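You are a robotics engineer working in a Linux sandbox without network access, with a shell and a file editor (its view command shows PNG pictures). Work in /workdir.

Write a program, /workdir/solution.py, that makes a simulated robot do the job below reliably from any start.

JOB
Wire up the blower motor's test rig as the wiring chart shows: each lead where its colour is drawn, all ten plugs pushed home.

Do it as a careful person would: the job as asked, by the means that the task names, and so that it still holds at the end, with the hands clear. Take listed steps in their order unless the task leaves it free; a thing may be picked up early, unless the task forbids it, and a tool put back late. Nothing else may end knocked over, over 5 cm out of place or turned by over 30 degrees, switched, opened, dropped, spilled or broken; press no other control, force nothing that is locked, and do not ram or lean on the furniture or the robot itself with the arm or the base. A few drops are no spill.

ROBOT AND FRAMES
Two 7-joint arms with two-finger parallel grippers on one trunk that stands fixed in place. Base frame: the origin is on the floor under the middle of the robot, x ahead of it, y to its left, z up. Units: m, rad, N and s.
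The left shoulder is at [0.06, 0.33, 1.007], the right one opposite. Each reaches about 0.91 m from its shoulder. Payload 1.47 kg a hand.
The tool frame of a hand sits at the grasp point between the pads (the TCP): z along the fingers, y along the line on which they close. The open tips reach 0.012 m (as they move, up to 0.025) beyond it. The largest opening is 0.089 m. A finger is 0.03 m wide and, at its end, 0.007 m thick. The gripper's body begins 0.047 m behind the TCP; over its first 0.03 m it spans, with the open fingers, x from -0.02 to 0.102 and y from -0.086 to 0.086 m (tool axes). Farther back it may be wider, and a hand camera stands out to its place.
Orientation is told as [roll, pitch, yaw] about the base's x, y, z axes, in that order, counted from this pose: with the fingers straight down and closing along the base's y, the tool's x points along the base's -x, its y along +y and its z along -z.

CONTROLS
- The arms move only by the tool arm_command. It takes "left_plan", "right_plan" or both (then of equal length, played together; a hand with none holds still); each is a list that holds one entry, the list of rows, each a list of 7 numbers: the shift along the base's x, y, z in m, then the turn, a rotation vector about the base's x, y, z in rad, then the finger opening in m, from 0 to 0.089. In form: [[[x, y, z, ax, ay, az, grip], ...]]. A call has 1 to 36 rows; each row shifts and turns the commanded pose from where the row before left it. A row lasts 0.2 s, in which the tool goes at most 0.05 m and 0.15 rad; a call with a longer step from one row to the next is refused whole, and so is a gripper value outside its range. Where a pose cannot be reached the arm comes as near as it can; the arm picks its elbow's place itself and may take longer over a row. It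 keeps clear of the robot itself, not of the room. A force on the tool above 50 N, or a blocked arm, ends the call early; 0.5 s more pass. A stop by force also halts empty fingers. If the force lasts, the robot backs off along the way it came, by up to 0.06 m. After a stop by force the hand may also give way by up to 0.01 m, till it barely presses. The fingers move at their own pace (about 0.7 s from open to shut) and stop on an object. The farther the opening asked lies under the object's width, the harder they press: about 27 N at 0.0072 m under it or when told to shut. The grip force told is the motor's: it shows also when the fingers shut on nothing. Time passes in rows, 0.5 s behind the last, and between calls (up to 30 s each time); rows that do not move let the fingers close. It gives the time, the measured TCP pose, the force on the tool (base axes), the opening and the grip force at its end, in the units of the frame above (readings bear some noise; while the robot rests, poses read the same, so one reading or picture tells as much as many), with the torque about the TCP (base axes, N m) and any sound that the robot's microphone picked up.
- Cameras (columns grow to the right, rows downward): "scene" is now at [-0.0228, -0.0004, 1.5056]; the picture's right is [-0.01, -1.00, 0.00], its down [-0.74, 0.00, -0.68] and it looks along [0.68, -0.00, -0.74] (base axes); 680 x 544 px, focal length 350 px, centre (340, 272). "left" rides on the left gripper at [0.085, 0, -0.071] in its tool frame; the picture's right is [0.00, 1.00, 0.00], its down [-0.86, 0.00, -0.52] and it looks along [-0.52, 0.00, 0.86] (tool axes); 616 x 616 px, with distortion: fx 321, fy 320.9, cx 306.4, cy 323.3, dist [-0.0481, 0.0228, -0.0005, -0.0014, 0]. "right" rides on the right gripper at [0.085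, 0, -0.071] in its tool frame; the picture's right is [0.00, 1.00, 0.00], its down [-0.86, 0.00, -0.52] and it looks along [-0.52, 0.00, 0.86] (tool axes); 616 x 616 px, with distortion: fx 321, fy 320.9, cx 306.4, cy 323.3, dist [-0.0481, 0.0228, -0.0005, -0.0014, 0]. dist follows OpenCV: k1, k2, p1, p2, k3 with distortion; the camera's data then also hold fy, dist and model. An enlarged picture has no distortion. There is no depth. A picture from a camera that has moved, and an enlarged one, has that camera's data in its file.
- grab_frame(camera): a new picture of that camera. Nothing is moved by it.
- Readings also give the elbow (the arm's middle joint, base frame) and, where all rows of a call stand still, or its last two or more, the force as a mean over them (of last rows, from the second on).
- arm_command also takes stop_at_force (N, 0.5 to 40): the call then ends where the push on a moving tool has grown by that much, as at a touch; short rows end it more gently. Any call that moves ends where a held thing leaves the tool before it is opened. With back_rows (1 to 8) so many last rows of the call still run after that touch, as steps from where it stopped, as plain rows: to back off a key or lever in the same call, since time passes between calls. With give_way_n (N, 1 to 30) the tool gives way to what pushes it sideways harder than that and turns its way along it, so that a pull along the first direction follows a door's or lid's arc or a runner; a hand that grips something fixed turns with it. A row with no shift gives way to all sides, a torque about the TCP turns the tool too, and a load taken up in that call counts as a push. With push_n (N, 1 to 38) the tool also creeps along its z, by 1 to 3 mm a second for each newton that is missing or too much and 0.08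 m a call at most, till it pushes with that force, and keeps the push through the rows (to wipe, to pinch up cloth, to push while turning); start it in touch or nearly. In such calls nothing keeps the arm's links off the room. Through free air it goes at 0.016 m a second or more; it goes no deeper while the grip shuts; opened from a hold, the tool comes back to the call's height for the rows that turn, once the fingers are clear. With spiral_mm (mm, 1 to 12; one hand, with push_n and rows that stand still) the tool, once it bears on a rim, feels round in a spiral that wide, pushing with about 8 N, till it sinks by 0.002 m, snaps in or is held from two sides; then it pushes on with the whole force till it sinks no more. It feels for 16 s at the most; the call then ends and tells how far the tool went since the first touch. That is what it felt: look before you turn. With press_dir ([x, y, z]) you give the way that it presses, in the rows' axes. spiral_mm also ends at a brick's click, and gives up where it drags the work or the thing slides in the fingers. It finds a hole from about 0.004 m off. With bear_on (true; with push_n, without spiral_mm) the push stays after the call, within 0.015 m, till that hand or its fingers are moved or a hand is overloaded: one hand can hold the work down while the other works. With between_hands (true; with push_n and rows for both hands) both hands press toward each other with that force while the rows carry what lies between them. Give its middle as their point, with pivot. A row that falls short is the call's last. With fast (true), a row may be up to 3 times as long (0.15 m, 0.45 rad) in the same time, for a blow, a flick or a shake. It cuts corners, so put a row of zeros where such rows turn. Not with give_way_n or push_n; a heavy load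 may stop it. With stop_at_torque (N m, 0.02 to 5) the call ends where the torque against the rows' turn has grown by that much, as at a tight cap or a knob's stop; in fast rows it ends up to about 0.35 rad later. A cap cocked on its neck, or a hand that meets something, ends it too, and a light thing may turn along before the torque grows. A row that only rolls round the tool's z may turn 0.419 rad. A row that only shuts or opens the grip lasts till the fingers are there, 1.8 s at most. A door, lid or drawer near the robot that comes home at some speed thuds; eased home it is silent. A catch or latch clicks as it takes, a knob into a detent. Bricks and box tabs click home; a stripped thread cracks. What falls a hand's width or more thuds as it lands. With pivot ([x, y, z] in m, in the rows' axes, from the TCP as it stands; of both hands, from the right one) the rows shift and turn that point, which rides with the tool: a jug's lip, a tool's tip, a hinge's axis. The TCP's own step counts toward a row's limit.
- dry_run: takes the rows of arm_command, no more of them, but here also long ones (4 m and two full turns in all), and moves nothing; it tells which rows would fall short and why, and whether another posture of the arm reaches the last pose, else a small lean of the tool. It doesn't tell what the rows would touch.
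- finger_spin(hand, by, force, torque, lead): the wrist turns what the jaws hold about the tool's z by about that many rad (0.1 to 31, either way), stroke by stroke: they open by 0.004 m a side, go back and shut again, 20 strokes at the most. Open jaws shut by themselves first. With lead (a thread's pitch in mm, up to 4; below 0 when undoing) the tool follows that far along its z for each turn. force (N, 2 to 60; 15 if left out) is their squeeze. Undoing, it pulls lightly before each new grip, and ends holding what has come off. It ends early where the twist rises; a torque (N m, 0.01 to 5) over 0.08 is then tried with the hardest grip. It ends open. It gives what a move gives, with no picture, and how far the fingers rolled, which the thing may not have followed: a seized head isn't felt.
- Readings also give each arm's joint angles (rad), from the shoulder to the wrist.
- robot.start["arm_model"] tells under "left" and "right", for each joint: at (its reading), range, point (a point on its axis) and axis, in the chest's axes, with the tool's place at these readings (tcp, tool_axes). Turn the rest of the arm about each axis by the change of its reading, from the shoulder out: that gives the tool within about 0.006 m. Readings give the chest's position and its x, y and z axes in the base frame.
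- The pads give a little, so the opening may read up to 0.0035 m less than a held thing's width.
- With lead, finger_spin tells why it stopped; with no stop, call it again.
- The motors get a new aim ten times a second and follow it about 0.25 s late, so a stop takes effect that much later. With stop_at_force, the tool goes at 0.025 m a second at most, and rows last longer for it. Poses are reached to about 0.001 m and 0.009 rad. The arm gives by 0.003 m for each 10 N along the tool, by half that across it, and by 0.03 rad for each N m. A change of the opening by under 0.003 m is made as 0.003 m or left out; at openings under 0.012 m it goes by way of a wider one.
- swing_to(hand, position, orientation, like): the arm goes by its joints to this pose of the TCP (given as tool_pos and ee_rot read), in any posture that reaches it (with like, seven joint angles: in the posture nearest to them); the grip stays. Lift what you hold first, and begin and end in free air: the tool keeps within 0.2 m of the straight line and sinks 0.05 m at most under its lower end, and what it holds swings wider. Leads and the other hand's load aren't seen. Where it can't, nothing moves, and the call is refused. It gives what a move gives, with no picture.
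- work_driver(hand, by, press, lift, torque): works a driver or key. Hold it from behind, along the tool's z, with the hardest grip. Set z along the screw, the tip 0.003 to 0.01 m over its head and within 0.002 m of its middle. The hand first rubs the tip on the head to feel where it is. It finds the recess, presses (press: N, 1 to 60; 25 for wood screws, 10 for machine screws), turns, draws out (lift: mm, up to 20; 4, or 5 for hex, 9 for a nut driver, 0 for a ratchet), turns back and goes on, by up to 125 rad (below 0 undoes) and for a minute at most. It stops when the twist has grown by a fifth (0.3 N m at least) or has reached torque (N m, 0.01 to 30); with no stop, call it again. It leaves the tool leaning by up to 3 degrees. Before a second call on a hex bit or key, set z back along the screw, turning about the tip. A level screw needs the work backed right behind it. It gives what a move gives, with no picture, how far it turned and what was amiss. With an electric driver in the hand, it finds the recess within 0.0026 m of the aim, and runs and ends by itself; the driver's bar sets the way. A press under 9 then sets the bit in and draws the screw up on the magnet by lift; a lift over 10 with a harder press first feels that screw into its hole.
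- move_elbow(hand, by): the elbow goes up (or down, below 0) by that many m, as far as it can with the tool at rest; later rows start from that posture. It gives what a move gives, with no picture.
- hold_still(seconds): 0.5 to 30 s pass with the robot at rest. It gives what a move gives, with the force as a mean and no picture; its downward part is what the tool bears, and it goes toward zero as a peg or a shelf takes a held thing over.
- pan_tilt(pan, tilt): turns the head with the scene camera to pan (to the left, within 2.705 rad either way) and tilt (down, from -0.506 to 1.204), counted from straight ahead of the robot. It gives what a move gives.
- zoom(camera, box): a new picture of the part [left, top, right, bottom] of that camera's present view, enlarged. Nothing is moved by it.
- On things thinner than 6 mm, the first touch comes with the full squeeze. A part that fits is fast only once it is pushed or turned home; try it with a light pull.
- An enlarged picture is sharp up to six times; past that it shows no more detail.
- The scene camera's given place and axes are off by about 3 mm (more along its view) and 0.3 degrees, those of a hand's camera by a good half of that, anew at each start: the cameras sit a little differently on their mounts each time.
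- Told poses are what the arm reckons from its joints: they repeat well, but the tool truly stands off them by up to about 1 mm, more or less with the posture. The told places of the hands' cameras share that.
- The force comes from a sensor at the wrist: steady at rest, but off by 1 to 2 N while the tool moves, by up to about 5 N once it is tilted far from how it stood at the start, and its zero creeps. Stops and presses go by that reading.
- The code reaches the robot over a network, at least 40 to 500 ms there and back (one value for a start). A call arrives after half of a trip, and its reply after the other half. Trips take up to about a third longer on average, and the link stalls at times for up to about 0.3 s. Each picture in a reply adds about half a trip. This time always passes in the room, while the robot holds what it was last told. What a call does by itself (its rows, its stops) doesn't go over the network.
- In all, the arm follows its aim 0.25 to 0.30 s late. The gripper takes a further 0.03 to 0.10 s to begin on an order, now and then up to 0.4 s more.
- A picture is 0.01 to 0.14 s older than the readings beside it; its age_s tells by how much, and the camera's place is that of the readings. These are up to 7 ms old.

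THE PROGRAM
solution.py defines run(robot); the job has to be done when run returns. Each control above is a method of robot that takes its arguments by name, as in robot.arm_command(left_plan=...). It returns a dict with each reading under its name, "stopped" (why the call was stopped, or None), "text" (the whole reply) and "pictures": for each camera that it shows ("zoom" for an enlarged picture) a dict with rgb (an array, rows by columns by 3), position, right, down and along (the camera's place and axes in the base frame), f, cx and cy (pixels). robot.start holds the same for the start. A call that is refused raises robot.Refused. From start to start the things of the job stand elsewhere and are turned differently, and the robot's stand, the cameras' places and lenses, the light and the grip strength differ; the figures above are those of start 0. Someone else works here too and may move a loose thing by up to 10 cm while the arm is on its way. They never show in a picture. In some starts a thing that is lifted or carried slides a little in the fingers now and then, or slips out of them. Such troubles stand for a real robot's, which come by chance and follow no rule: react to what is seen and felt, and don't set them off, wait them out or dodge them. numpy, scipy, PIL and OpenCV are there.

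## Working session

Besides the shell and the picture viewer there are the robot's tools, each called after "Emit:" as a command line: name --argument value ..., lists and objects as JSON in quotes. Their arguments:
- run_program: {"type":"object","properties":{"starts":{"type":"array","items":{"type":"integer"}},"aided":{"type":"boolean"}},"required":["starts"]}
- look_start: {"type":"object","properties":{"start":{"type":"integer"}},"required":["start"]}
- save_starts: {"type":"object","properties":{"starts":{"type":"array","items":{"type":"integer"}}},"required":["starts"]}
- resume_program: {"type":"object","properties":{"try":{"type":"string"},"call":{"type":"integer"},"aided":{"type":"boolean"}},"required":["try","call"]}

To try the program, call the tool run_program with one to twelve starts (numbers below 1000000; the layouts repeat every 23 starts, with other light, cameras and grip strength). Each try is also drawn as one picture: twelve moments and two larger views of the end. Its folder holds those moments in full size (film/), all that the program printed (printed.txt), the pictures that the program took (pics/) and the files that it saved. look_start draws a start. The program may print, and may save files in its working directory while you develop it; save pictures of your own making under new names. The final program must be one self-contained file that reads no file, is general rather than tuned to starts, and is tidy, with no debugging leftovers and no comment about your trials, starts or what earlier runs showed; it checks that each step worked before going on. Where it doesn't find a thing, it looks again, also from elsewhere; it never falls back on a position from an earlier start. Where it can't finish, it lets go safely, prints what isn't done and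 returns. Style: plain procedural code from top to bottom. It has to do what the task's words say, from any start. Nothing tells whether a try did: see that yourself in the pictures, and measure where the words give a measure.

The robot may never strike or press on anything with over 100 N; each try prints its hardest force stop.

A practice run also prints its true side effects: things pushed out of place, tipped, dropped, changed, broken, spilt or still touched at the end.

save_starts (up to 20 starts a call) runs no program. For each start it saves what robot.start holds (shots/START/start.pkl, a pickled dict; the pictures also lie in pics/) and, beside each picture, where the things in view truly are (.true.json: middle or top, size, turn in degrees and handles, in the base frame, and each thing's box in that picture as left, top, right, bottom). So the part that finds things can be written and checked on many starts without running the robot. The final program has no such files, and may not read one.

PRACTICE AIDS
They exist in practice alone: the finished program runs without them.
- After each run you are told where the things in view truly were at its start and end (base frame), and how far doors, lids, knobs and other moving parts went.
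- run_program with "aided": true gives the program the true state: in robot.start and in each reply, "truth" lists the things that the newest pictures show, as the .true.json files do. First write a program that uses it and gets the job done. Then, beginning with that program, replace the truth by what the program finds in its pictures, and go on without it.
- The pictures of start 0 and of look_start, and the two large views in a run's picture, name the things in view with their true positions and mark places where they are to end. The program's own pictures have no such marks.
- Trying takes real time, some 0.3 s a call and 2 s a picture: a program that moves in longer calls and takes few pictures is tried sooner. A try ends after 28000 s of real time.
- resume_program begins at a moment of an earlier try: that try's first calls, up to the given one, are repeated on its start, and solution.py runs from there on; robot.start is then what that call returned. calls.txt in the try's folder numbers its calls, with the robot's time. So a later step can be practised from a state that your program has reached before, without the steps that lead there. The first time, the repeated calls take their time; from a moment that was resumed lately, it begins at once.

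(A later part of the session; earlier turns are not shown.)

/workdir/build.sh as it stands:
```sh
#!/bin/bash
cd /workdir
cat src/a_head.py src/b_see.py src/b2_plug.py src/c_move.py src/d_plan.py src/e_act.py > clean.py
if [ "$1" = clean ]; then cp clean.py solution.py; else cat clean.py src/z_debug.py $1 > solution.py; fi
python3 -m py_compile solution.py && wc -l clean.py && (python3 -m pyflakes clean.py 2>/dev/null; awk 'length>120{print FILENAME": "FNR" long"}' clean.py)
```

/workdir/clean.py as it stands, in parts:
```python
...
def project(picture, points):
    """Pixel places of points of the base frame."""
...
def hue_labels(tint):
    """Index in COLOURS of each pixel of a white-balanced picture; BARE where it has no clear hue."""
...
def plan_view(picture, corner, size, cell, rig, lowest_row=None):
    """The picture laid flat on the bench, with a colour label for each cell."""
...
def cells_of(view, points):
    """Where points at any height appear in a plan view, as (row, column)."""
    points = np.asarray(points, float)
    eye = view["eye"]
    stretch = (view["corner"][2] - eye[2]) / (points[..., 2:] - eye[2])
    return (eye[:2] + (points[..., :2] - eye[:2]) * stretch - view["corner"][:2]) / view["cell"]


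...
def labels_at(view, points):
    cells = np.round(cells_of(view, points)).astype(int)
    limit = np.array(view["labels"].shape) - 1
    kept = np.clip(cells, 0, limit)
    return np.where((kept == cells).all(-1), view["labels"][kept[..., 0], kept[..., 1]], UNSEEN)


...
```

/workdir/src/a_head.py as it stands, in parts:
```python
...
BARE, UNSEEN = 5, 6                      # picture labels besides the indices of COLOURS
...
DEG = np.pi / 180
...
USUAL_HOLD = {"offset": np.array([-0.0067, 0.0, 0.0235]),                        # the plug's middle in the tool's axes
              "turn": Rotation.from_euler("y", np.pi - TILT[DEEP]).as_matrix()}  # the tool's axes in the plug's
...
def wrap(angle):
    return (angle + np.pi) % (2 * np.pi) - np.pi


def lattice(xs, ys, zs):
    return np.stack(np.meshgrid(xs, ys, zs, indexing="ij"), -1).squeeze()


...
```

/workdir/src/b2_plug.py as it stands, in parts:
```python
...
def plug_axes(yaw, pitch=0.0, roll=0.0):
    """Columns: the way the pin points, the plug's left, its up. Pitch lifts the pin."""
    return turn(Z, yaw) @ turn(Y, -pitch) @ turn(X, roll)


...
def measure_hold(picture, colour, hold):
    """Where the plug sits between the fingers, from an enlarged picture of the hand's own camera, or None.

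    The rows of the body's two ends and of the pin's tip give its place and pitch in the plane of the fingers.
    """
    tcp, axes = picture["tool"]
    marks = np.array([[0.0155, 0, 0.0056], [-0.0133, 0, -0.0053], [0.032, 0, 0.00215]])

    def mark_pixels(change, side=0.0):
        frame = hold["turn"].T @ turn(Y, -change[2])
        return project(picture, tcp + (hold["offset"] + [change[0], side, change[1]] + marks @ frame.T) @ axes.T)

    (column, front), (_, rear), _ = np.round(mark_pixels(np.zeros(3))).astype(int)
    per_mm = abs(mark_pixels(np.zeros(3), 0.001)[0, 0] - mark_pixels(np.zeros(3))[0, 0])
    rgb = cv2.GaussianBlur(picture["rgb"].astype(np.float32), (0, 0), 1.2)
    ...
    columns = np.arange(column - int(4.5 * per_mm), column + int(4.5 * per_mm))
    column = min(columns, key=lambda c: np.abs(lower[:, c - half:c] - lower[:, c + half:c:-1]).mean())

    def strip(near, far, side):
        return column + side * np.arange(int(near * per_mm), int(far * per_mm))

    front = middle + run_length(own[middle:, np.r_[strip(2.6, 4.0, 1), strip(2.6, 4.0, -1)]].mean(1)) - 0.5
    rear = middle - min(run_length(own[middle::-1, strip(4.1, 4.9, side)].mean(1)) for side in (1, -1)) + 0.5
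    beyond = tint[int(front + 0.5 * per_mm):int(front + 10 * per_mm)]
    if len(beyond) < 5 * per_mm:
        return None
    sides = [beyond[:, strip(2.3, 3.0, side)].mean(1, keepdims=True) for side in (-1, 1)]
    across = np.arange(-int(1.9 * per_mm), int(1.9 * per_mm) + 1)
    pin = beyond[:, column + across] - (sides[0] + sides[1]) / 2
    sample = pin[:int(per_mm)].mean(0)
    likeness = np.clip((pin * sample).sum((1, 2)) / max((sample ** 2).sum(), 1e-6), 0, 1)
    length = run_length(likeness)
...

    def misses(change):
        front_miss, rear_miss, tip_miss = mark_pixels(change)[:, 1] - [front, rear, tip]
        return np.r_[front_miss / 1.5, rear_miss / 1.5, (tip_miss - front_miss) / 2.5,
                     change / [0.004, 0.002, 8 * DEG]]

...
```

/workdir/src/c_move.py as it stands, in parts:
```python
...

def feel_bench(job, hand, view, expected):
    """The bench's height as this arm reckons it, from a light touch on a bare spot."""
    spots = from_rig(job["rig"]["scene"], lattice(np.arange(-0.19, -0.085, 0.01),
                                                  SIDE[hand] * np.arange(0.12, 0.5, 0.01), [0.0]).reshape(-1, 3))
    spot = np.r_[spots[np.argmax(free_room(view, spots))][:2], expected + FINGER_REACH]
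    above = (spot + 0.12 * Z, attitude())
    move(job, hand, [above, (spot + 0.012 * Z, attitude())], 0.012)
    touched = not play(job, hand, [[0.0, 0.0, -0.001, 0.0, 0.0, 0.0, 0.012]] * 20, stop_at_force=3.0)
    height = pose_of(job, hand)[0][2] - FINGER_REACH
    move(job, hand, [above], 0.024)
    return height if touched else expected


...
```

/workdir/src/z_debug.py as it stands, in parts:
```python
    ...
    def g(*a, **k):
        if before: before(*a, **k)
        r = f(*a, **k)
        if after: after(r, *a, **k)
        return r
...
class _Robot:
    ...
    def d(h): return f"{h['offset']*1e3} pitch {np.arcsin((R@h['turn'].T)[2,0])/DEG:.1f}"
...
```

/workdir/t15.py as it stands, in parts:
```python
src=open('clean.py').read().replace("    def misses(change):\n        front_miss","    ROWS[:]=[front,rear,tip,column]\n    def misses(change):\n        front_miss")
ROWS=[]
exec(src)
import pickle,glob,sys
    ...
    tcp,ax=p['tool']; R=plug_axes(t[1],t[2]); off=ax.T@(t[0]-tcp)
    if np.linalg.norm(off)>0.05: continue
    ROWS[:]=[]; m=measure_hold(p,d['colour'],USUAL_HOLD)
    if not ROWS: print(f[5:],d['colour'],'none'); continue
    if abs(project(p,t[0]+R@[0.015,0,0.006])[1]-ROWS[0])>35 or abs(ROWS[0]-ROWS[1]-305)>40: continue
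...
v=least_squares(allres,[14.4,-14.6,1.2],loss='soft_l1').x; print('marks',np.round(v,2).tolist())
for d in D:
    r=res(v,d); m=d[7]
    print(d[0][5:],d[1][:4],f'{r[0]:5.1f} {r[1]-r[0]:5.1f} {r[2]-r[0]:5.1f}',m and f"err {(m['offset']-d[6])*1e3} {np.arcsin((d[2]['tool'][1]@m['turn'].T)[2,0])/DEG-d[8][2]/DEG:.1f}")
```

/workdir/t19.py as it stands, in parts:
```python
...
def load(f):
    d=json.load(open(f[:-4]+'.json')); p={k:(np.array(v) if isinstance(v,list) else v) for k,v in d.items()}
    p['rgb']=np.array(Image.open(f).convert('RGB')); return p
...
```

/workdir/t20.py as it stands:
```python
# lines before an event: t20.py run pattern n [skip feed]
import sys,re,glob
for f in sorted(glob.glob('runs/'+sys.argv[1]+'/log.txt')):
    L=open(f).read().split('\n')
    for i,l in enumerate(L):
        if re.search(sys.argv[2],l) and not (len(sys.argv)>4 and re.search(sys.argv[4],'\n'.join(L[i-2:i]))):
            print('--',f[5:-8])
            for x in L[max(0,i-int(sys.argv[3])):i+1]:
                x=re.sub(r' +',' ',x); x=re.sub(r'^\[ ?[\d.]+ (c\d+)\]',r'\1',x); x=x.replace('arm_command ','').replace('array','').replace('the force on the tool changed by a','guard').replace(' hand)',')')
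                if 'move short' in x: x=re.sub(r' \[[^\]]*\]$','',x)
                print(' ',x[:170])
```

```bash
cd /workdir; python3 t20.py '014_start1' 'c54[0-4]\].*passed' 4; python3 t20.py '014_start1' 'c544\]' 1;  python3 t20.py '014_start15' 'passed its' 4; cat > t21.py <<'EOF'
# per feed: outcome, holds measured vs true, and first/last feed lines
import sys,re,glob,numpy as np
num=lambda s:np.array([float(v) for v in s.split()])
for f in sorted(glob.glob('runs/'+sys.argv[1]+'/log.txt')):
    H=[];F=[];g=''
    for l in open(f):
        if 'seating_grip' in l and 'None' not in l: g=re.search(r'grip (\d) (.)\w+ (\w+).*fl (\d).*roll (\S+)',l); g=f"{g[1]}{g[2]}{g[3][0]} fl{g[4]} r{g[5]}"; H=[]
        if '] hold' in l:
            m=re.search(r'-> \[(.*?)\] pitch (\S+)',l); t=re.search(r'true off \[(.*?)\] pitch (\S+)',l)
            H.append('None' if not m else '?' if not t else '(%.0f %.0f %.0f|%.0f)'%(*(num(m[1])-num(t[1])),float(m[2])-float(t[2])))
        if '      f [' in l: F.append(l)
        if '] feed ' in l:
            P=[-num(re.search(r'F \[(.*?)\]',x)[1])[0] for x in F]; t=[re.search(r'true d(\S+) p(\S+) y(\S+)',x) for x in F]
            k=int(np.argmax(P)); out=l.split()[-1]
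            if len(sys.argv)<3 or out!='home' or P[k]>23 or any(h=='None' for h in H): print(f[14:-8],l.split()[1 if l[1]!=' ' else 2][:-1],g,*H,out,f'n{len(F)} max {P[k]:.0f}',t[k] and t[k][0][5:],'first',t[0] and t[0][0][5:])
            F=[];H=[]
EOF
python3 t21.py '014_*'
```

```text
-- 014_start1
   black [ 557.7 -246.8 726.5] yaw -78 pitch 0 ERR [-5.9 5.8 0.5] 3 0
  c531 seating_grip 6 right out [ 555.5 -236.1 748.9] rpy [ 0. -10. -78.] op 20 fl 1 off [-6.9 24. ] roll 0 dry 0
  c537 refined black [ 563.8 -249.2 728.1] yaw -80 pitch 7 seen 0.79 bare 0.16 cov 0.00 ERR [0.1 3.4 2.1] 1 7
  c538 seating_grip 6 right out [ 561.4 -235.5 750. ] rpy [ -0. -17.4 -80.1] op 20 fl 1 off [-6.7 25.1] roll 0 dry 0
  c542 ! row 1 (right): the force on the tool passed its None (([ 561. , -234.6, 753.4]), [-0.4, 0.5, 1.8], 0.0119)
-- 014_start1
  c542 take True gap 0.0119
  c544 hold [-6.7 -0. 28.6] pitch 7.4 -> None true off [-14.3 -1.2 31.8] pitch 1
-- 014_start15
  c352 refined yellow [665.3 79. 726.4] yaw -86 pitch 0 seen 1.00 bare 0.00 cov 0.00 ERR [0.9 0.5 0.4] -0 0
  c352 seating_grip 4 None dry 0
  c353 shifting_grip right out [652.4 81.2 751.4] rpy [ 27. 0. -86.2] op 20 fl 1 off [-3. 28.1] roll 0 dry 0
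  c354 shift to [560.9 77.6 752.4] dry 0
  c358 ! row 1 (right): the force on the tool passed its None (([652. , 83. , 754.8]), [1.0, 0.2, -0.7], 0.0)
0 c65 9ro fl1 r0 (-0 -2 1|0) (-0 -3 -0|-1) None home n10 max 14 d12.5 p0 y0 first d0.5 p1 y0
0 c183 0lo fl1 r-0 (1 1 -0|-1) (1 0 -1|-2) None home n10 max 16 d13.5 p0 y-1 first d1.5 p1 y0
0 c241 2lo fl6 r-0 None None None home n11 max 15 d12.5 p-1 y0 first d-0.5 p0 y0
0 c378 4ro fl1 r0 (0 -2 -1|-0) (1 -2 -2|-2) None home n11 max 14 d12.5 p1 y0 first d1.5 p2 y0
0 c435 1lo fl1 r-0 (1 -0 0|-0) (2 1 -1|-1) None home n10 max 14 d12.5 p0 y0 first d-0.5 p1 y0
0 c471 6ro fl6 r0 (-1 -2 1|-0) (-1 -2 2|0) None home n11 max 14 d12.5 p0 y0 first d-1.5 p0 y0
0 c532 3lo fl1 r-0 (3 -6 -0|-0) (0 -6 3|4) None home n16 max 25 d12.1 p-6 y84 first d2.1 p-4 y84
1 c65 9ro fl1 r0 (3 1 -1|-0) (2 1 -0|-0) None home n10 max 12 d12.5 p-1 y0 first d-0.5 p0 y0
1 c103 7ri fl1 r0 (2 -0 -1|-1) None None home n10 max 12 d12.5 p-1 y0 first d-0.5 p1 y0
1 c160 0lo fl1 r-0 (3 -0 -1|-0) (4 0 -1|-0) None home n11 max 14 d12.5 p1 y0 first d0.5 p1 y0
1 c197 2ro fl6 r10 (4 0 -2|-0) (4 1 -4|-2) None home n11 max 15 d12.5 p1 y0 first d2.5 p2 y0
1 c233 8ro fl1 r0 (2 1 0|-0) (2 2 -0|-1) None home n11 max 16 d12.5 p1 y0 first d-0.5 p0 y0
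1 c272 5lo fl1 r-10 (3 -0 -0|-0) None None home n13 max 14 d12.5 p0 y0 first d-1.5 p0 y0
1 c338 1lo fl1 r-0 (5 -0 -2|-2) None (0 0 2|5) home n17 max 26 d8.5 p-3 y0 first d-4.5 p-5 y0
1 c370 4lo fl1 r-0 (17 8 -10|-7) (14 8 -7|-3) None missed n7 max 16 d13.4 p3 y79 first d6.8 p3 y75
1 c387 4lo fl1 r-0 (10 8 -4|-2) None home n10 max 12 d12.8 p0 y-14 first d3.7 p1 y51
1 c524 3lo fl1 r-0 None (3 -0 -2|-0) (3 -0 -2|-1) home n12 max 16 d12.5 p0 y1 first d-0.5 p1 y0
1 c587 6ro fl1 r0 (-3 2 3|-0) (1 1 -0|0) None home n11 max 14 d12.5 p-1 y0 first d-1.5 p0 y0
15 c79 9ro fl1 r0 (1 2 -0|-1) (2 2 -2|-1) (-4 1 6|8) home n24 max 27 d9.5 p-3 y2 first d-8.4 p-7 y0
15 c114 7ri fl1 r0 (2 1 -1|-1) (2 1 -0|-1) None home n10 max 14 d12.5 p0 y0 first d-0.5 p1 y0
15 c225 2ro fl1 r20 (2 2 -2|-1) (2 1 -2|-1) None home n12 max 15 d13.5 p0 y0 first d0.5 p1 y0
15 c261 0lo fl1 r-0 (9 -9 -1|-1) (14 7 -2|-0) None home n11 max 16 d22.9 p1 y103 first d8.9 p1 y96
15 c399 1lo fl1 r-0 (4 -1 -1|-1) (3 0 -1|-1) None home n10 max 13 d12.5 p1 y0 first d0.5 p1 y0
15 c524 3lo fl1 r-0 (2 -0 0|-0) None None home n11 max 14 d12.5 p-1 y0 first d-0.5 p0 y0
15 c560 6ro fl1 r0 (3 2 -4|-4) (4 1 -3|-3) None home n10 max 13 d12.5 p1 y0 first d0.5 p3 y0
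22 c89 9ro fl1 r0 (3 0 -1|-1) (3 -0 -1|-1) None home n14 max 25 d10.5 p-2 y0 first d-2.5 p0 y0
22 c195 7lo fl1 r-0 (0 -1 -0|-0) None (-1 -0 1|-2) missed n7 max 18 d0.5 p1 y0 first d-2.5 p2 y0
22 c207 7lo fl1 r-0 (0 -1 0|-1) None missed n5 max 18 d0.5 p0 y0 first d-0.5 p0 y0
22 c215 7lo fl1 r-0 missed n5 max 16 d0.5 p0 y0 first d-0.5 p1 y0
22 c230 7lo fl1 r-0 home n12 max 14 d12.5 p1 y0 first d0.5 p1 y0
22 c285 0lo fl1 r-0 (2 -1 -1|-2) (2 -1 -0|-1) None home n10 max 12 d12.5 p0 y0 first d-0.5 p1 y0
22 c383 5lo fl1 r-0 (1 -1 -1|-1) (0 -1 0|0) None missed n4 max 16 d0.5 p0 y0 first d-1.5 p0 y0
22 c402 5lo fl1 r-0 None None home n12 max 15 d12.5 p-1 y0 first d-1.5 p0 y0
22 c432 8lo fl1 r-10 (2 -7 0|0) (17 -3 -3|-0) (18 -3 -6|-9) missed n5 max 20 d14.9 p9 y-135 first d14.9 p9 y-135
22 c472 8ro fl1 r0 None None None home n11 max 13 d12.5 p0 y0 first d-1.5 p1 y0
22 c548 1lo fl6 r-0 (-0 -1 1|0) (1 -1 -0|-0) (4 -2 -4|-6) missed n4 max 16 d4.5 p6 y-1 first d3.5 p6 y-1
22 c559 1lo fl6 r-0 (0 -1 0|-1) None missed n4 max 17 d0.5 p0 y0 first d-2.5 p1 y0
22 c566 1lo fl6 r-0 missed n4 max 18 d0.5 p0 y0 first d-1.5 p0 y0
22 c573 1lo fl6 r-0 missed n4 max 16 d0.5 p0 y0 first d-1.5 p1 y0
22 c586 1lo fl6 r-0 home n10 max 12 d12.5 p0 y0 first d-1.5 p1 y0
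22 c622 4lo fl6 r-0 (-5 -3 4|5) None (1 -3 -1|-2) home n10 max 12 d12.5 p0 y0 first d-0.5 p1 y0
22 c716 3lo fl1 r-0 (0 -1 1|0) (2 -1 -1|-2) (0 -2 0|-0) home n11 max 15 d13.5 p-1 y0 first d-1.5 p0 y0
4 c66 9ro fl1 r0 (2 2 -1|-1) (2 1 -0|-1) None home n11 max 15 d12.5 p1 y0 first d-1.5 p0 y0
4 c124 7ro fl1 r0 None None (4 0 -5|-5) missed n5 max 18 d6.5 p4 y-1 first d1.5 p5 y-1
4 c183 7ro fl1 r0 (1 1 -0|-1) (2 1 -0|-1) None home n10 max 12 d12.5 p0 y0 first d-0.5 p0 y0
4 c348 8ro fl1 r0 (0 2 1|-0) (3 3 -1|-2) None home n10 max 13 d12.5 p0 y0 first d0.5 p2 y0
4 c396 5lo fl1 r-10 (2 1 -1|-1) (2 1 -2|-2) (-2 0 4|4) home n21 max 28 d5.5 p-5 y-1 first d-5.5 p-4 y0
4 c477 1lo fl1 r-0 (2 1 -2|-2) (4 0 -3|-1) None missed n3 max 16 d0.5 p0 y0 first d-0.5 p1 y0
4 c511 1lo fl1 r-0 (2 0 -2|-0) (-4 0 6|8) home n27 max 32 d8.5 p-4 y-1 first d-7.4 p-8 y0
4 c546 4lo fl1 r-0 (15 9 -5|-2) (15 9 -5|-2) None home n10 max 14 d25.4 p1 y121 first d12.5 p2 y107
4 c584 3ro fl6 r0 (-0 2 1|0) None None home n12 max 17 d12.5 p-1 y0 first d-2.5 p0 y0
5 c85 9ro fl1 r0 (3 2 -1|-1) (3 2 -1|-1) None home n10 max 11 d12.5 p-1 y0 first d-1.5 p1 y-1
5 c143 0lo fl1 r-0 (2 -0 -1|-0) (2 -1 -2|-1) None home n10 max 15 d12.5 p0 y0 first d1.5 p1 y0
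5 c174 2li fl6 r-0 (-0 -2 -1|-1) None None missed n4 max 16 d0.5 p0 y0 first d-1.5 p1 y0
5 c191 2li fl6 r-0 None None home n10 max 12 d12.5 p-1 y0 first d-0.5 p1 y0
5 c229 8ro fl1 r0 None (2 2 1|-1) None home n12 max 19 d13.5 p-1 y-1 first d-2.5 p1 y-1
5 c367 5lo fl1 r-0 (1 -1 -0|0) (1 -1 -0|-1) (0 -2 -1|-1) home n12 max 14 d12.5 p0 y0 first d-0.5 p1 y0
5 c403 1lo fl1 r-0 (2 -0 -1|-1) (2 -1 -2|-1) None home n10 max 13 d12.5 p1 y0 first d0.5 p1 y0
5 c603 6ro fl1 r0 (1 2 0|1) (3 1 -0|-0) None home n17 max 26 d12.5 p2 y0 first d-1.5 p1 y0
```

```bash
cd /workdir; grep -h "felt\|rig " runs/014_start{1,22,4,5}/log.txt | cut -c14-90 | paste - - - - - | sed 's/  */ /g; s/expected/e/g' | cut -c1-250; cat > t22.py <<'EOF'
# RGB plan views for saved close views: t22.py run:call ...
exec(open('t19.py').read().split("if __name__")[0])
def close_pics(run,call):
    d=pickle.load(open(f'runs/{run}/views_{int(call):04d}.pkl','rb')); h=d['grip']['hand']; out=[]
    fs=[(f,json.load(open(f[:-4]+'.json'))) for f in glob.glob(f'runs/{run}/pics/*_{h}.png') if 0<=int(os.path.basename(f).split('_')[0])-int(call)+8<90]
    for v in d['views']:
        f=min(fs,key=lambda e:np.linalg.norm(np.array(e[1]['position'])-v['eye'])+1e-5*abs(int(os.path.basename(e[0]).split('_')[0])-int(call)-15))[0]
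        p=load(f); p['position']=v['eye']; out.append(p)
    return d,out
def redo(d,pics):
    h=d['grip']['hand']; V=[]
    for p in pics:
        V.append(plan_view(p,d['middle'][:2]-0.14,(0.28,0.28),0.0005,d['job']['rig'][h],FROW))
    return V
FROW=395
PAL=np.array([(0,0,255),(0,220,255),(0,170,0),(255,80,0),(0,0,0),(200,200,200),(110,110,110)],np.uint8)
if __name__=='__main__':
    rows=[]
    for a in sys.argv[1:]:
        d,pics=close_pics(*a.split(':')); V=redo(d,pics); s=np.s_[180:380,180:380]
        rows.append(np.hstack([np.uint8(np.clip(v['tint'][s][::-1,::-1,::-1]*170,0,255)) for v in V[::2]]+[PAL[v['labels'][s][::-1,::-1]] for v in V[::2]]))
    if len(rows)%2: rows.append(rows[0]*0)
    cv2.imwrite('v/a.png',np.vstack([np.hstack(rows[i:i+2]) for i in range(0,len(rows),2)]))
EOF
grep -h "refined black\|refined None" runs/014_start22/log.txt | cut -c1-60; python3 t22.py 014_start1:537 014_start22:102 014_start15:282 014_start5:269 014_start22:654 014_start1:399 014_start22:$(grep "refined None" runs/014_start22/log.txt | head -1 | sed 's/.* c\([0-9]*\)\].*/\1/') 014_start15:$(grep "refined None" runs/014_start15/log.txt | head -1 | sed 's/.* c\([0-9]*\)\].*/\1/')
```

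```text
felt left 720.3 e 720.8	felt right 720.7 e 719.8	rig left [687.6 -90.8 720.3] yaw 0.01 bias [-0.1 0. 0.6]	rig right [689.5 -89.1 720.7] yaw 0.00 bias [ 0.3 0. -1. ]	rig scene [688.6 -89.9 720.5] yaw 0.00 bias [-8.4 1.1 0.5]
felt left 720.2 e 721.0	felt right 720.2 e 719.7	rig left [690.2 107.2 720.2] yaw 0.06 bias [-0.2 0. 0.9]	rig right [686.1 109.3 720.2] yaw 0.13 bias [ 0.1 0. -0.6]	rig scene [688.1 108.3 720.2] yaw 0.09 bias [-8.9 -9.2 0.2]
felt left 720.1 e 722.0	felt right 720.1 e 718.0	rig left [689. -90.2 720.1] yaw 0.02 bias [-0.5 0. 2.1]	rig right [689.2 -88.4 720.1] yaw -0.00 bias [ 0.6 0. -2.2]	rig scene [689.1 -89.3 720.1] yaw 0.01 bias [ 0.1 -4.3 0.1]
felt left 720.6 e 721.5	felt right 719.9 e 720.1	rig left [690.1 7.7 720.6] yaw -0.12 bias [-0.3 0. 1. ]	rig right [687.6 11. 719.9] yaw -0.04 bias [-0.1 0. 0.2]	rig scene [688.8 9.4 720.2] yaw -0.08 bias [-3.2 4.9 0.3]
[ 888.7 c634] refined None
[ 899.4 c644] refined None
[ 911.6 c654] refined black [548.5 128.7 726.2] yaw 127 pitc
[ 960.5 c692] refined black [599.4  94.3 726.2] yaw 81 pitch
[1012.3 c728] refined None
[1025.5 c738] refined black [606.9 -53.3 729.4] yaw 104 pitc
[1039.9 c749] refined None
```

View /workdir/v/a.png

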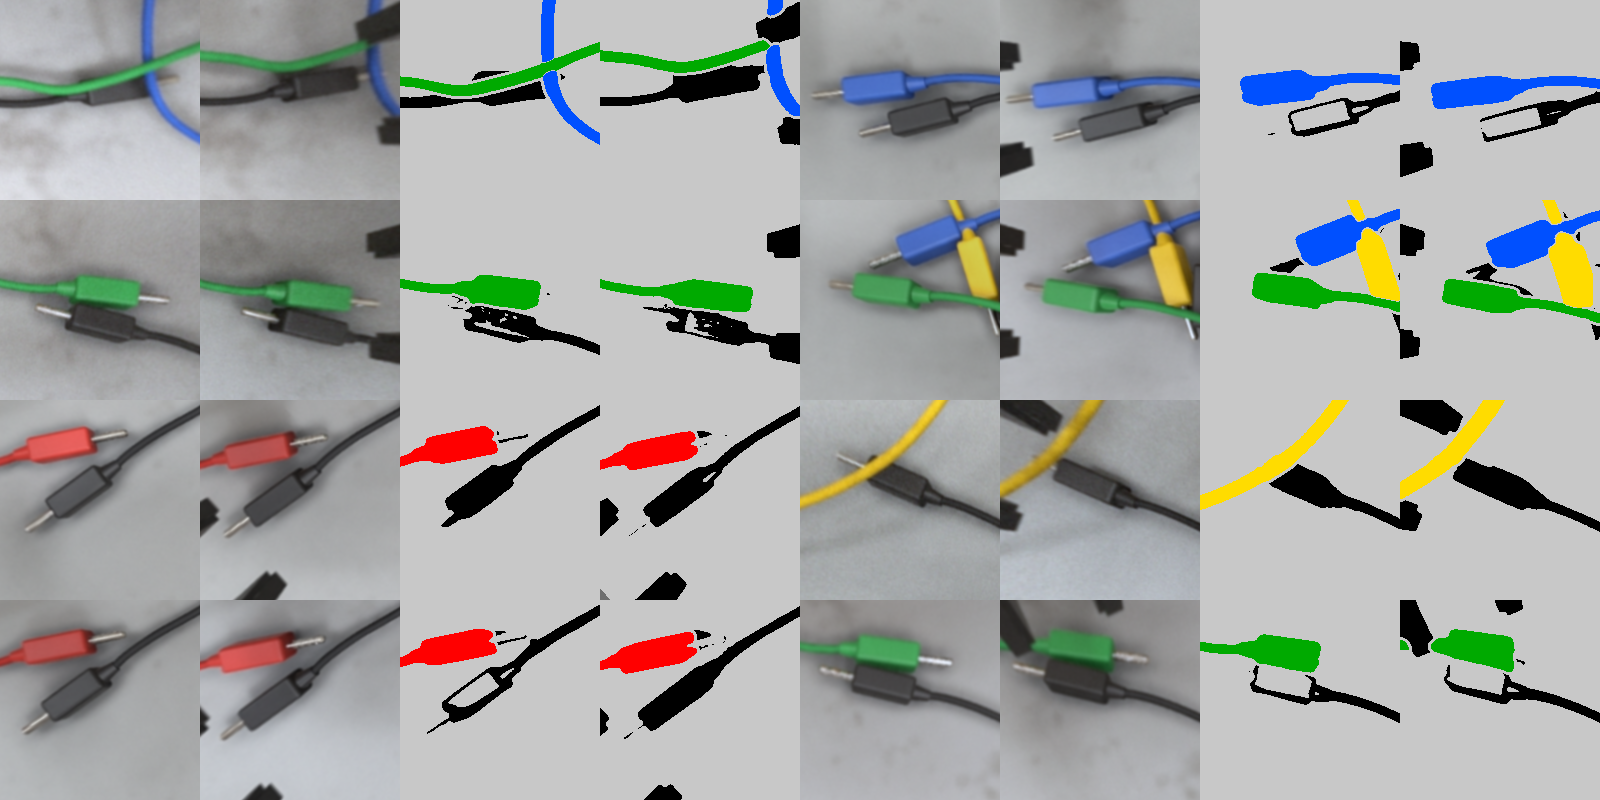

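```bash
cd /workdir; cat > t23.py <<'EOF'
exec(open('t22.py').read().split("if __name__")[0])
FROW=370
np.set_printoptions(precision=2,suppress=True,linewidth=200)
def true_plugs(d):
    out=[]
    for t in d['job']['now'].get('truth') or []:
        if t['name'].endswith(' plug'):
            R=plug_axes((t['yaw']+90)*DEG,(t['tilt']-90)*DEG); out.append((t['name'][:-5],np.array(t['centre'])-R[:,0]*0.0085,R))
    return out
if __name__=='__main__':
  A=[];B=[]
  for f in sorted(glob.glob('runs/014_*/views_*.pkl'))[::2]:
    d,pics=close_pics(f.split('/')[1],f[-8:-4])
    for v in redo(d,pics)[::2]:
        lab=hue_labels(v['tint']); grey=v['tint'].mean(-1); S=[grey]
        for sp in (0.026,0.04,0.06):
            span=int(sp/v['cell'])|1
            g=cv2.morphologyEx(np.where((lab==BARE),grey,0),cv2.MORPH_CLOSE,np.ones((span,span))); S.append(grey/np.maximum(cv2.blur(g,(span//2,span//2)),0.2))
        for c,p,R in true_plugs(d):
            if p[2]>0.735: continue
            if c=='black': pts=p+lattice(np.linspace(-.009,.009,7),[-.002,0,.002],[0.006]).reshape(-1,3)@R.T
            else: pts=p+lattice(np.linspace(-.012,.012,7),[-.0115,.0115],[-0.006]).reshape(-1,3)@R.T
            if (labels_at(v,pts)==UNSEEN).any(): continue
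            ce=np.round(cells_of(v,pts)).astype(int); ok=lab[ce[:,0],ce[:,1]]==BARE
            if ok.sum()<8: continue
            if c=='black': A.append([np.percentile(s[ce[ok,0],ce[ok,1]],70) for s in S])
            elif min([np.linalg.norm(q-p) for cc,q,_ in true_plugs(d) if cc=='black']+[1])>0.06: B.append([np.percentile(s[ce[ok,0],ce[ok,1]],25) for s in S])
  print(len(A),len(B)); print(np.percentile(A,[50,90,97,100],axis=0)); print(np.percentile(B,[0,3,10,25,50],axis=0))
EOF
time python3 t23.py
```

```text
Traceback (most recent call last):
  File "/workdir/t23.py", line 1, in <module>
    exec(open('t22.py').read().split("if __name__")[0])
    ~~~~^^^^^^^^^^^^^^^^^^^^^^^^^^^^^^^^^^^^^^^^^^^^^^^
  File "<string>", line 2
    exec(open('t19.py').read().split("
                                     ^
SyntaxError: unterminated string literal (detected at line 2)

real	0m0.031s
user	0m0.021s
sys	0m0.007s
```

```bash
cd /workdir; sed -i "s/^exec(open('t19.py').*/from t19 import */" t22.py; sed -i "s/^exec(open('t22.py').*/import t22; from t22 import */; s/^FROW=370/t22.FROW=370/" t23.py; sed -i 's/^FROW=395/FROW=370/' t22.py; time python3 t23.py
```

```text
92 98
[[0.43 0.52 0.45 0.42]
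 [0.6  0.76 0.55 0.54]
 [0.67 0.87 0.63 0.6 ]
 [0.88 0.92 0.86 0.84]]
[[0.33 0.44 0.37 0.34]
 [0.42 0.63 0.5  0.46]
 [0.59 0.74 0.63 0.61]
 [0.67 0.79 0.74 0.71]
 [0.77 0.83 0.8  0.77]]
real	0m19.502s
user	0m18.656s
sys	0m0.972s
```

```bash
cd /workdir; cat > t24.py <<'EOF'
import sys,re,glob,numpy as np
num=lambda s:np.array([float(v) for v in s.split()])
for f in sorted(glob.glob('runs/'+sys.argv[1]+'/log.txt')):
    out={'l':[],'r':[]};F=[]
    for l in open(f):
        if 'seating_grip' in l and 'None' not in l: h=re.search(r'grip \d (.)',l)[1]
        if '      f [' in l: F.append(l)
        if '] feed ' in l:
            if 'home' in l: t=num(re.search(r'f \[(.*?)\]',F[-1])[1]); out[h].append('(%.0f %.1f %.1f)'%tuple(t))
            F=[]
    print(f[14:-8],'L',*out['l'],' R',*out['r'])
EOF
python3 t24.py '014_*'; python3 - <<'EOF'
import re
s=open('/workdir/t15.py').read()
s=s.replace("    if np.linalg.norm(off)>0.05: continue\n","    if np.linalg.norm(off-USUAL_HOLD['offset'])>0.009 or abs(wrap(t[1]-np.arctan2(-ax[1,0],-ax[0,0])))>0.15 or (tcp[0]>0.63 and tcp[2]>0.79 and abs(t[1])<0.1): continue\n")
s=s.replace("measure_hold(p,d['colour'],USUAL_HOLD)","measure_hold(p,d['colour'],d['hold'])").replace("    if not ROWS: print(f[5:],d['colour'],'none'); continue","    if not ROWS or m is None: NONE.append(f); continue").replace("ROWS=[]\n","ROWS=[];NONE=[]\n",1)
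s=s[:s.index('for d in D:\n    r=res')]+'''E=np.array([np.r_[(d[7]['offset']-d[6])*1e3,np.arcsin((d[2]['tool'][1]@d[7]['turn'].T)[2,0])/DEG-d[8][2]/DEG] for d in D])
print(len(D),len(NONE),'median',np.median(E,0),'std',E.std(0)); print(*[f[9:] for f in NONE])
print(*[(d[0][9:],e) for d,e in zip(D,E) if abs(e[3])>3 or abs(e[2])>3.5],sep='\\n')
'''
open('/workdir/t15.py','w').write(s)
EOF
python3 t15.py 'runs/014_*/hold_*.pkl'; cat t14.py
```

```text
0 L (14 -0.9 -0.0) (17 -1.1 -0.3) (15 -0.3 0.8) (21 -0.4 -0.6)  R (15 -0.1 0.0) (14 0.4 1.1) (17 0.1 -0.6)
1 L (15 0.4 -0.3) (16 0.2 -0.4) (20 1.1 -0.0) (13 0.1 1.0) (16 0.3 0.2)  R (15 0.1 -0.4) (15 -0.9 -0.1) (13 -0.0 0.3) (16 -0.0 -0.5) (16 0.4 -0.6)
15 L (16 -0.2 -0.4) (15 0.3 -0.2) (16 0.6 -0.9)  R (24 0.7 -6.5) (16 0.3 -0.8) (15 1.4 0.6) (14 1.5 0.7)
22 L (16 2.2 -1.4) (14 1.2 -0.0) (17 1.1 -1.0) (16 1.9 -0.9) (15 0.5 0.3) (17 0.7 -0.6)  R (16 0.8 -0.3) (18 0.8 -0.3)
4 L (21 0.3 -0.5) (25 0.5 -4.7) (14 0.5 1.1)  R (16 0.4 0.4) (15 -0.4 -0.4) (16 1.4 -0.2) (18 -0.1 -1.7)
5 L (14 0.8 0.0) (16 0.8 -0.6) (15 0.4 -0.6) (15 0.6 0.2)  R (15 0.9 0.2) (18 1.2 -0.9) (18 1.0 2.5)
marks [14.25, -14.4, 1.22]
86 56 median [ 1.7  0.  -0.7 -0.7] std [1.9 1.3 1.9 2. ]
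start0/hold_0053.pkl start0/hold_0171.pkl start0/hold_0224.pkl start0/hold_0226.pkl start0/hold_0228.pkl start0/hold_0365.pkl start0/hold_0423.pkl start0/hold_0458.pkl start1/hold_0053.pkl start1/hold_0089.pkl start1/hold_0091.pkl start1/hold_0147.pkl start1/hold_0184.pkl start1/hold_0220.pkl start1/hold_0255.pkl start1/hold_0257.pkl start1/hold_0317.pkl start1/hold_0506.pkl start1/hold_0574.pkl start15/hold_0102.pkl start15/hold_0211.pkl start15/hold_0387.pkl start15/hold_0509.pkl start15/hold_0511.pkl start15/hold_0548.pkl start22/hold_0073.pkl start22/hold_0184.pkl start22/hold_0200.pkl start22/hold_0273.pkl start22/hold_0377.pkl start22/hold_0386.pkl start22/hold_0388.pkl start22/hold_0455.pkl start22/hold_0457.pkl start22/hold_0459.pkl start22/hold_0553.pkl start22/hold_0608.pkl start4/hold_0053.pkl start4/hold_0091.pkl start4/hold_0113.pkl start4/hold_0115.pkl start4/hold_0171.pkl start4/hold_0336.pkl start4/hold_0472.pkl start4/hold_0568.pkl start4/hold_0570.pkl start5/hold_0073.pkl start5/hold_0131.pkl start5/hold_0166.pkl start5/hold_0168.pkl start5/hold_0177.pkl start5/hold_0179.pkl start5/hold_0211.pkl start5/hold_0215.pkl start5/hold_0391.pkl start5/hold_0584.pkl
('start1/hold_0319.pkl', array([0.4, 0.5, 1.9, 5. ]))
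('start15/hold_0053.pkl', array([-4.4,  1.3,  6.2,  7.7]))
('start15/hold_0544.pkl', array([ 3.3,  2. , -3.5, -3.8]))
('start15/hold_0546.pkl', array([ 3.9,  1.1, -3.4, -3.4]))
('start22/hold_0542.pkl', array([ 3.8, -1.5, -4.6, -6.3]))
('start22/hold_0606.pkl', array([-4.6, -2.8,  4.4,  5.2]))
('start4/hold_0089.pkl', array([ 6.5,  1.5, -4.9, -5. ]))
('start4/hold_0117.pkl', array([ 4.5,  0.4, -4.8, -4.9]))
('start4/hold_0373.pkl', array([-2.5,  0. ,  3.8,  4.2]))
('start4/hold_0482.pkl', array([-4. ,  0.6,  5.8,  7.8]))
exec(open('clean.py').read())
import pickle,glob,sys
F=sorted(glob.glob(sys.argv[1]))
ims=[]
for f in F[::int(sys.argv[2])][:10]:
    d=pickle.load(open(f,'rb')); p=d['picture']; t=d['true']
    if t is None: continue
    im=p['rgb'][...,::-1].copy(); im=np.clip(255*(im/255.)**0.6,0,255).astype(np.uint8)
    R=plug_axes(t[1],t[2])
    for m,c in (([0.015,0,0.006],(0,255,0)),([-0.015,0,0.006],(255,255,0)),([-0.015,0,-0.006],(0,255,255)),([0.032,0,0],(0,0,255))):
        u,v=project(p,t[0]+R@m); cv2.line(im,(int(u)-90,int(v)),(int(u)-50,int(v)),c,2)
    ims.append(im[60:580,190:430])
ims+=[ims[0]*0]*10; cv2.imwrite("v/a.png",np.vstack([np.hstack(ims[:5]),np.hstack(ims[5:10])]))
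print(len(F))
```

```bash
cd /workdir; sed -i 's/\[\[0.0155, 0, 0.0056\], \[-0.0133, 0, -0.0053\], \[0.032, 0, 0.00215\]\]/[[0.0143, 0, 0.0056], [-0.0144, 0, -0.0053], [0.032, 0, 0.0012]]/' src/b2_plug.py; ./build.sh >/dev/null; cat > t14.py <<'EOF'
src=open('clean.py').read().replace("    beyond = tint[int(front","    ROWS[:]=[front,rear,None,column]\n    beyond = tint[int(front").replace("    def misses(change):\n        front_miss","    ROWS[:]=[front,rear,tip,column]\n    def misses(change):\n        front_miss")
ROWS=[]; exec(src)
import pickle,glob,sys
ims=[]
for a in sys.argv[1:]:
    r,c=a.split(':'); d=pickle.load(open(f'runs/{r}/hold_{int(c):04d}.pkl','rb')); p=d['picture']; t=d['true']
    im=p['rgb'][...,::-1].copy(); im=np.clip(255*(im/255.)**0.7,0,255).astype(np.uint8)
    ROWS[:]=[]; m=measure_hold(p,d['colour'],d['hold'])
    if t is not None:
        R=plug_axes(t[1],t[2])
        for mk in ([0.0143,0,0.0056],[-0.0144,0,-0.0053],[0.032,0,0.0012]):
            u,v=project(p,t[0]+R@mk); cv2.line(im,(190,int(v)),(230,int(v)),(0,255,0),2)
    for v in ROWS[:3]:
        if v is not None: cv2.line(im,(390,int(v)),(430,int(v)),(0,0,255),2)
    im=im[40:600,190:430].copy(); cv2.putText(im,a[4:]+(' ok' if m else ' None'),(3,20),0,0.6,(255,0,255),2); ims.append(cv2.resize(im,None,fx=0.75,fy=0.75,interpolation=cv2.INTER_AREA))
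n=(len(ims)+1)//2; ims+=[ims[0]*0]; cv2.imwrite("v/a.png",np.vstack([np.hstack(ims[:n]),np.hstack(ims[n:2*n])]))
EOF
python3 t14.py 014_start0:224 014_start0:226 014_start1:89 014_start1:255 014_start1:317 014_start15:509 014_start22:455 014_start22:457 014_start4:113 014_start4:115 014_start5:166 014_start5:211 014_start15:544 014_start22:606 014_start4:89 014_start1:506
```

```text
(no output)
```

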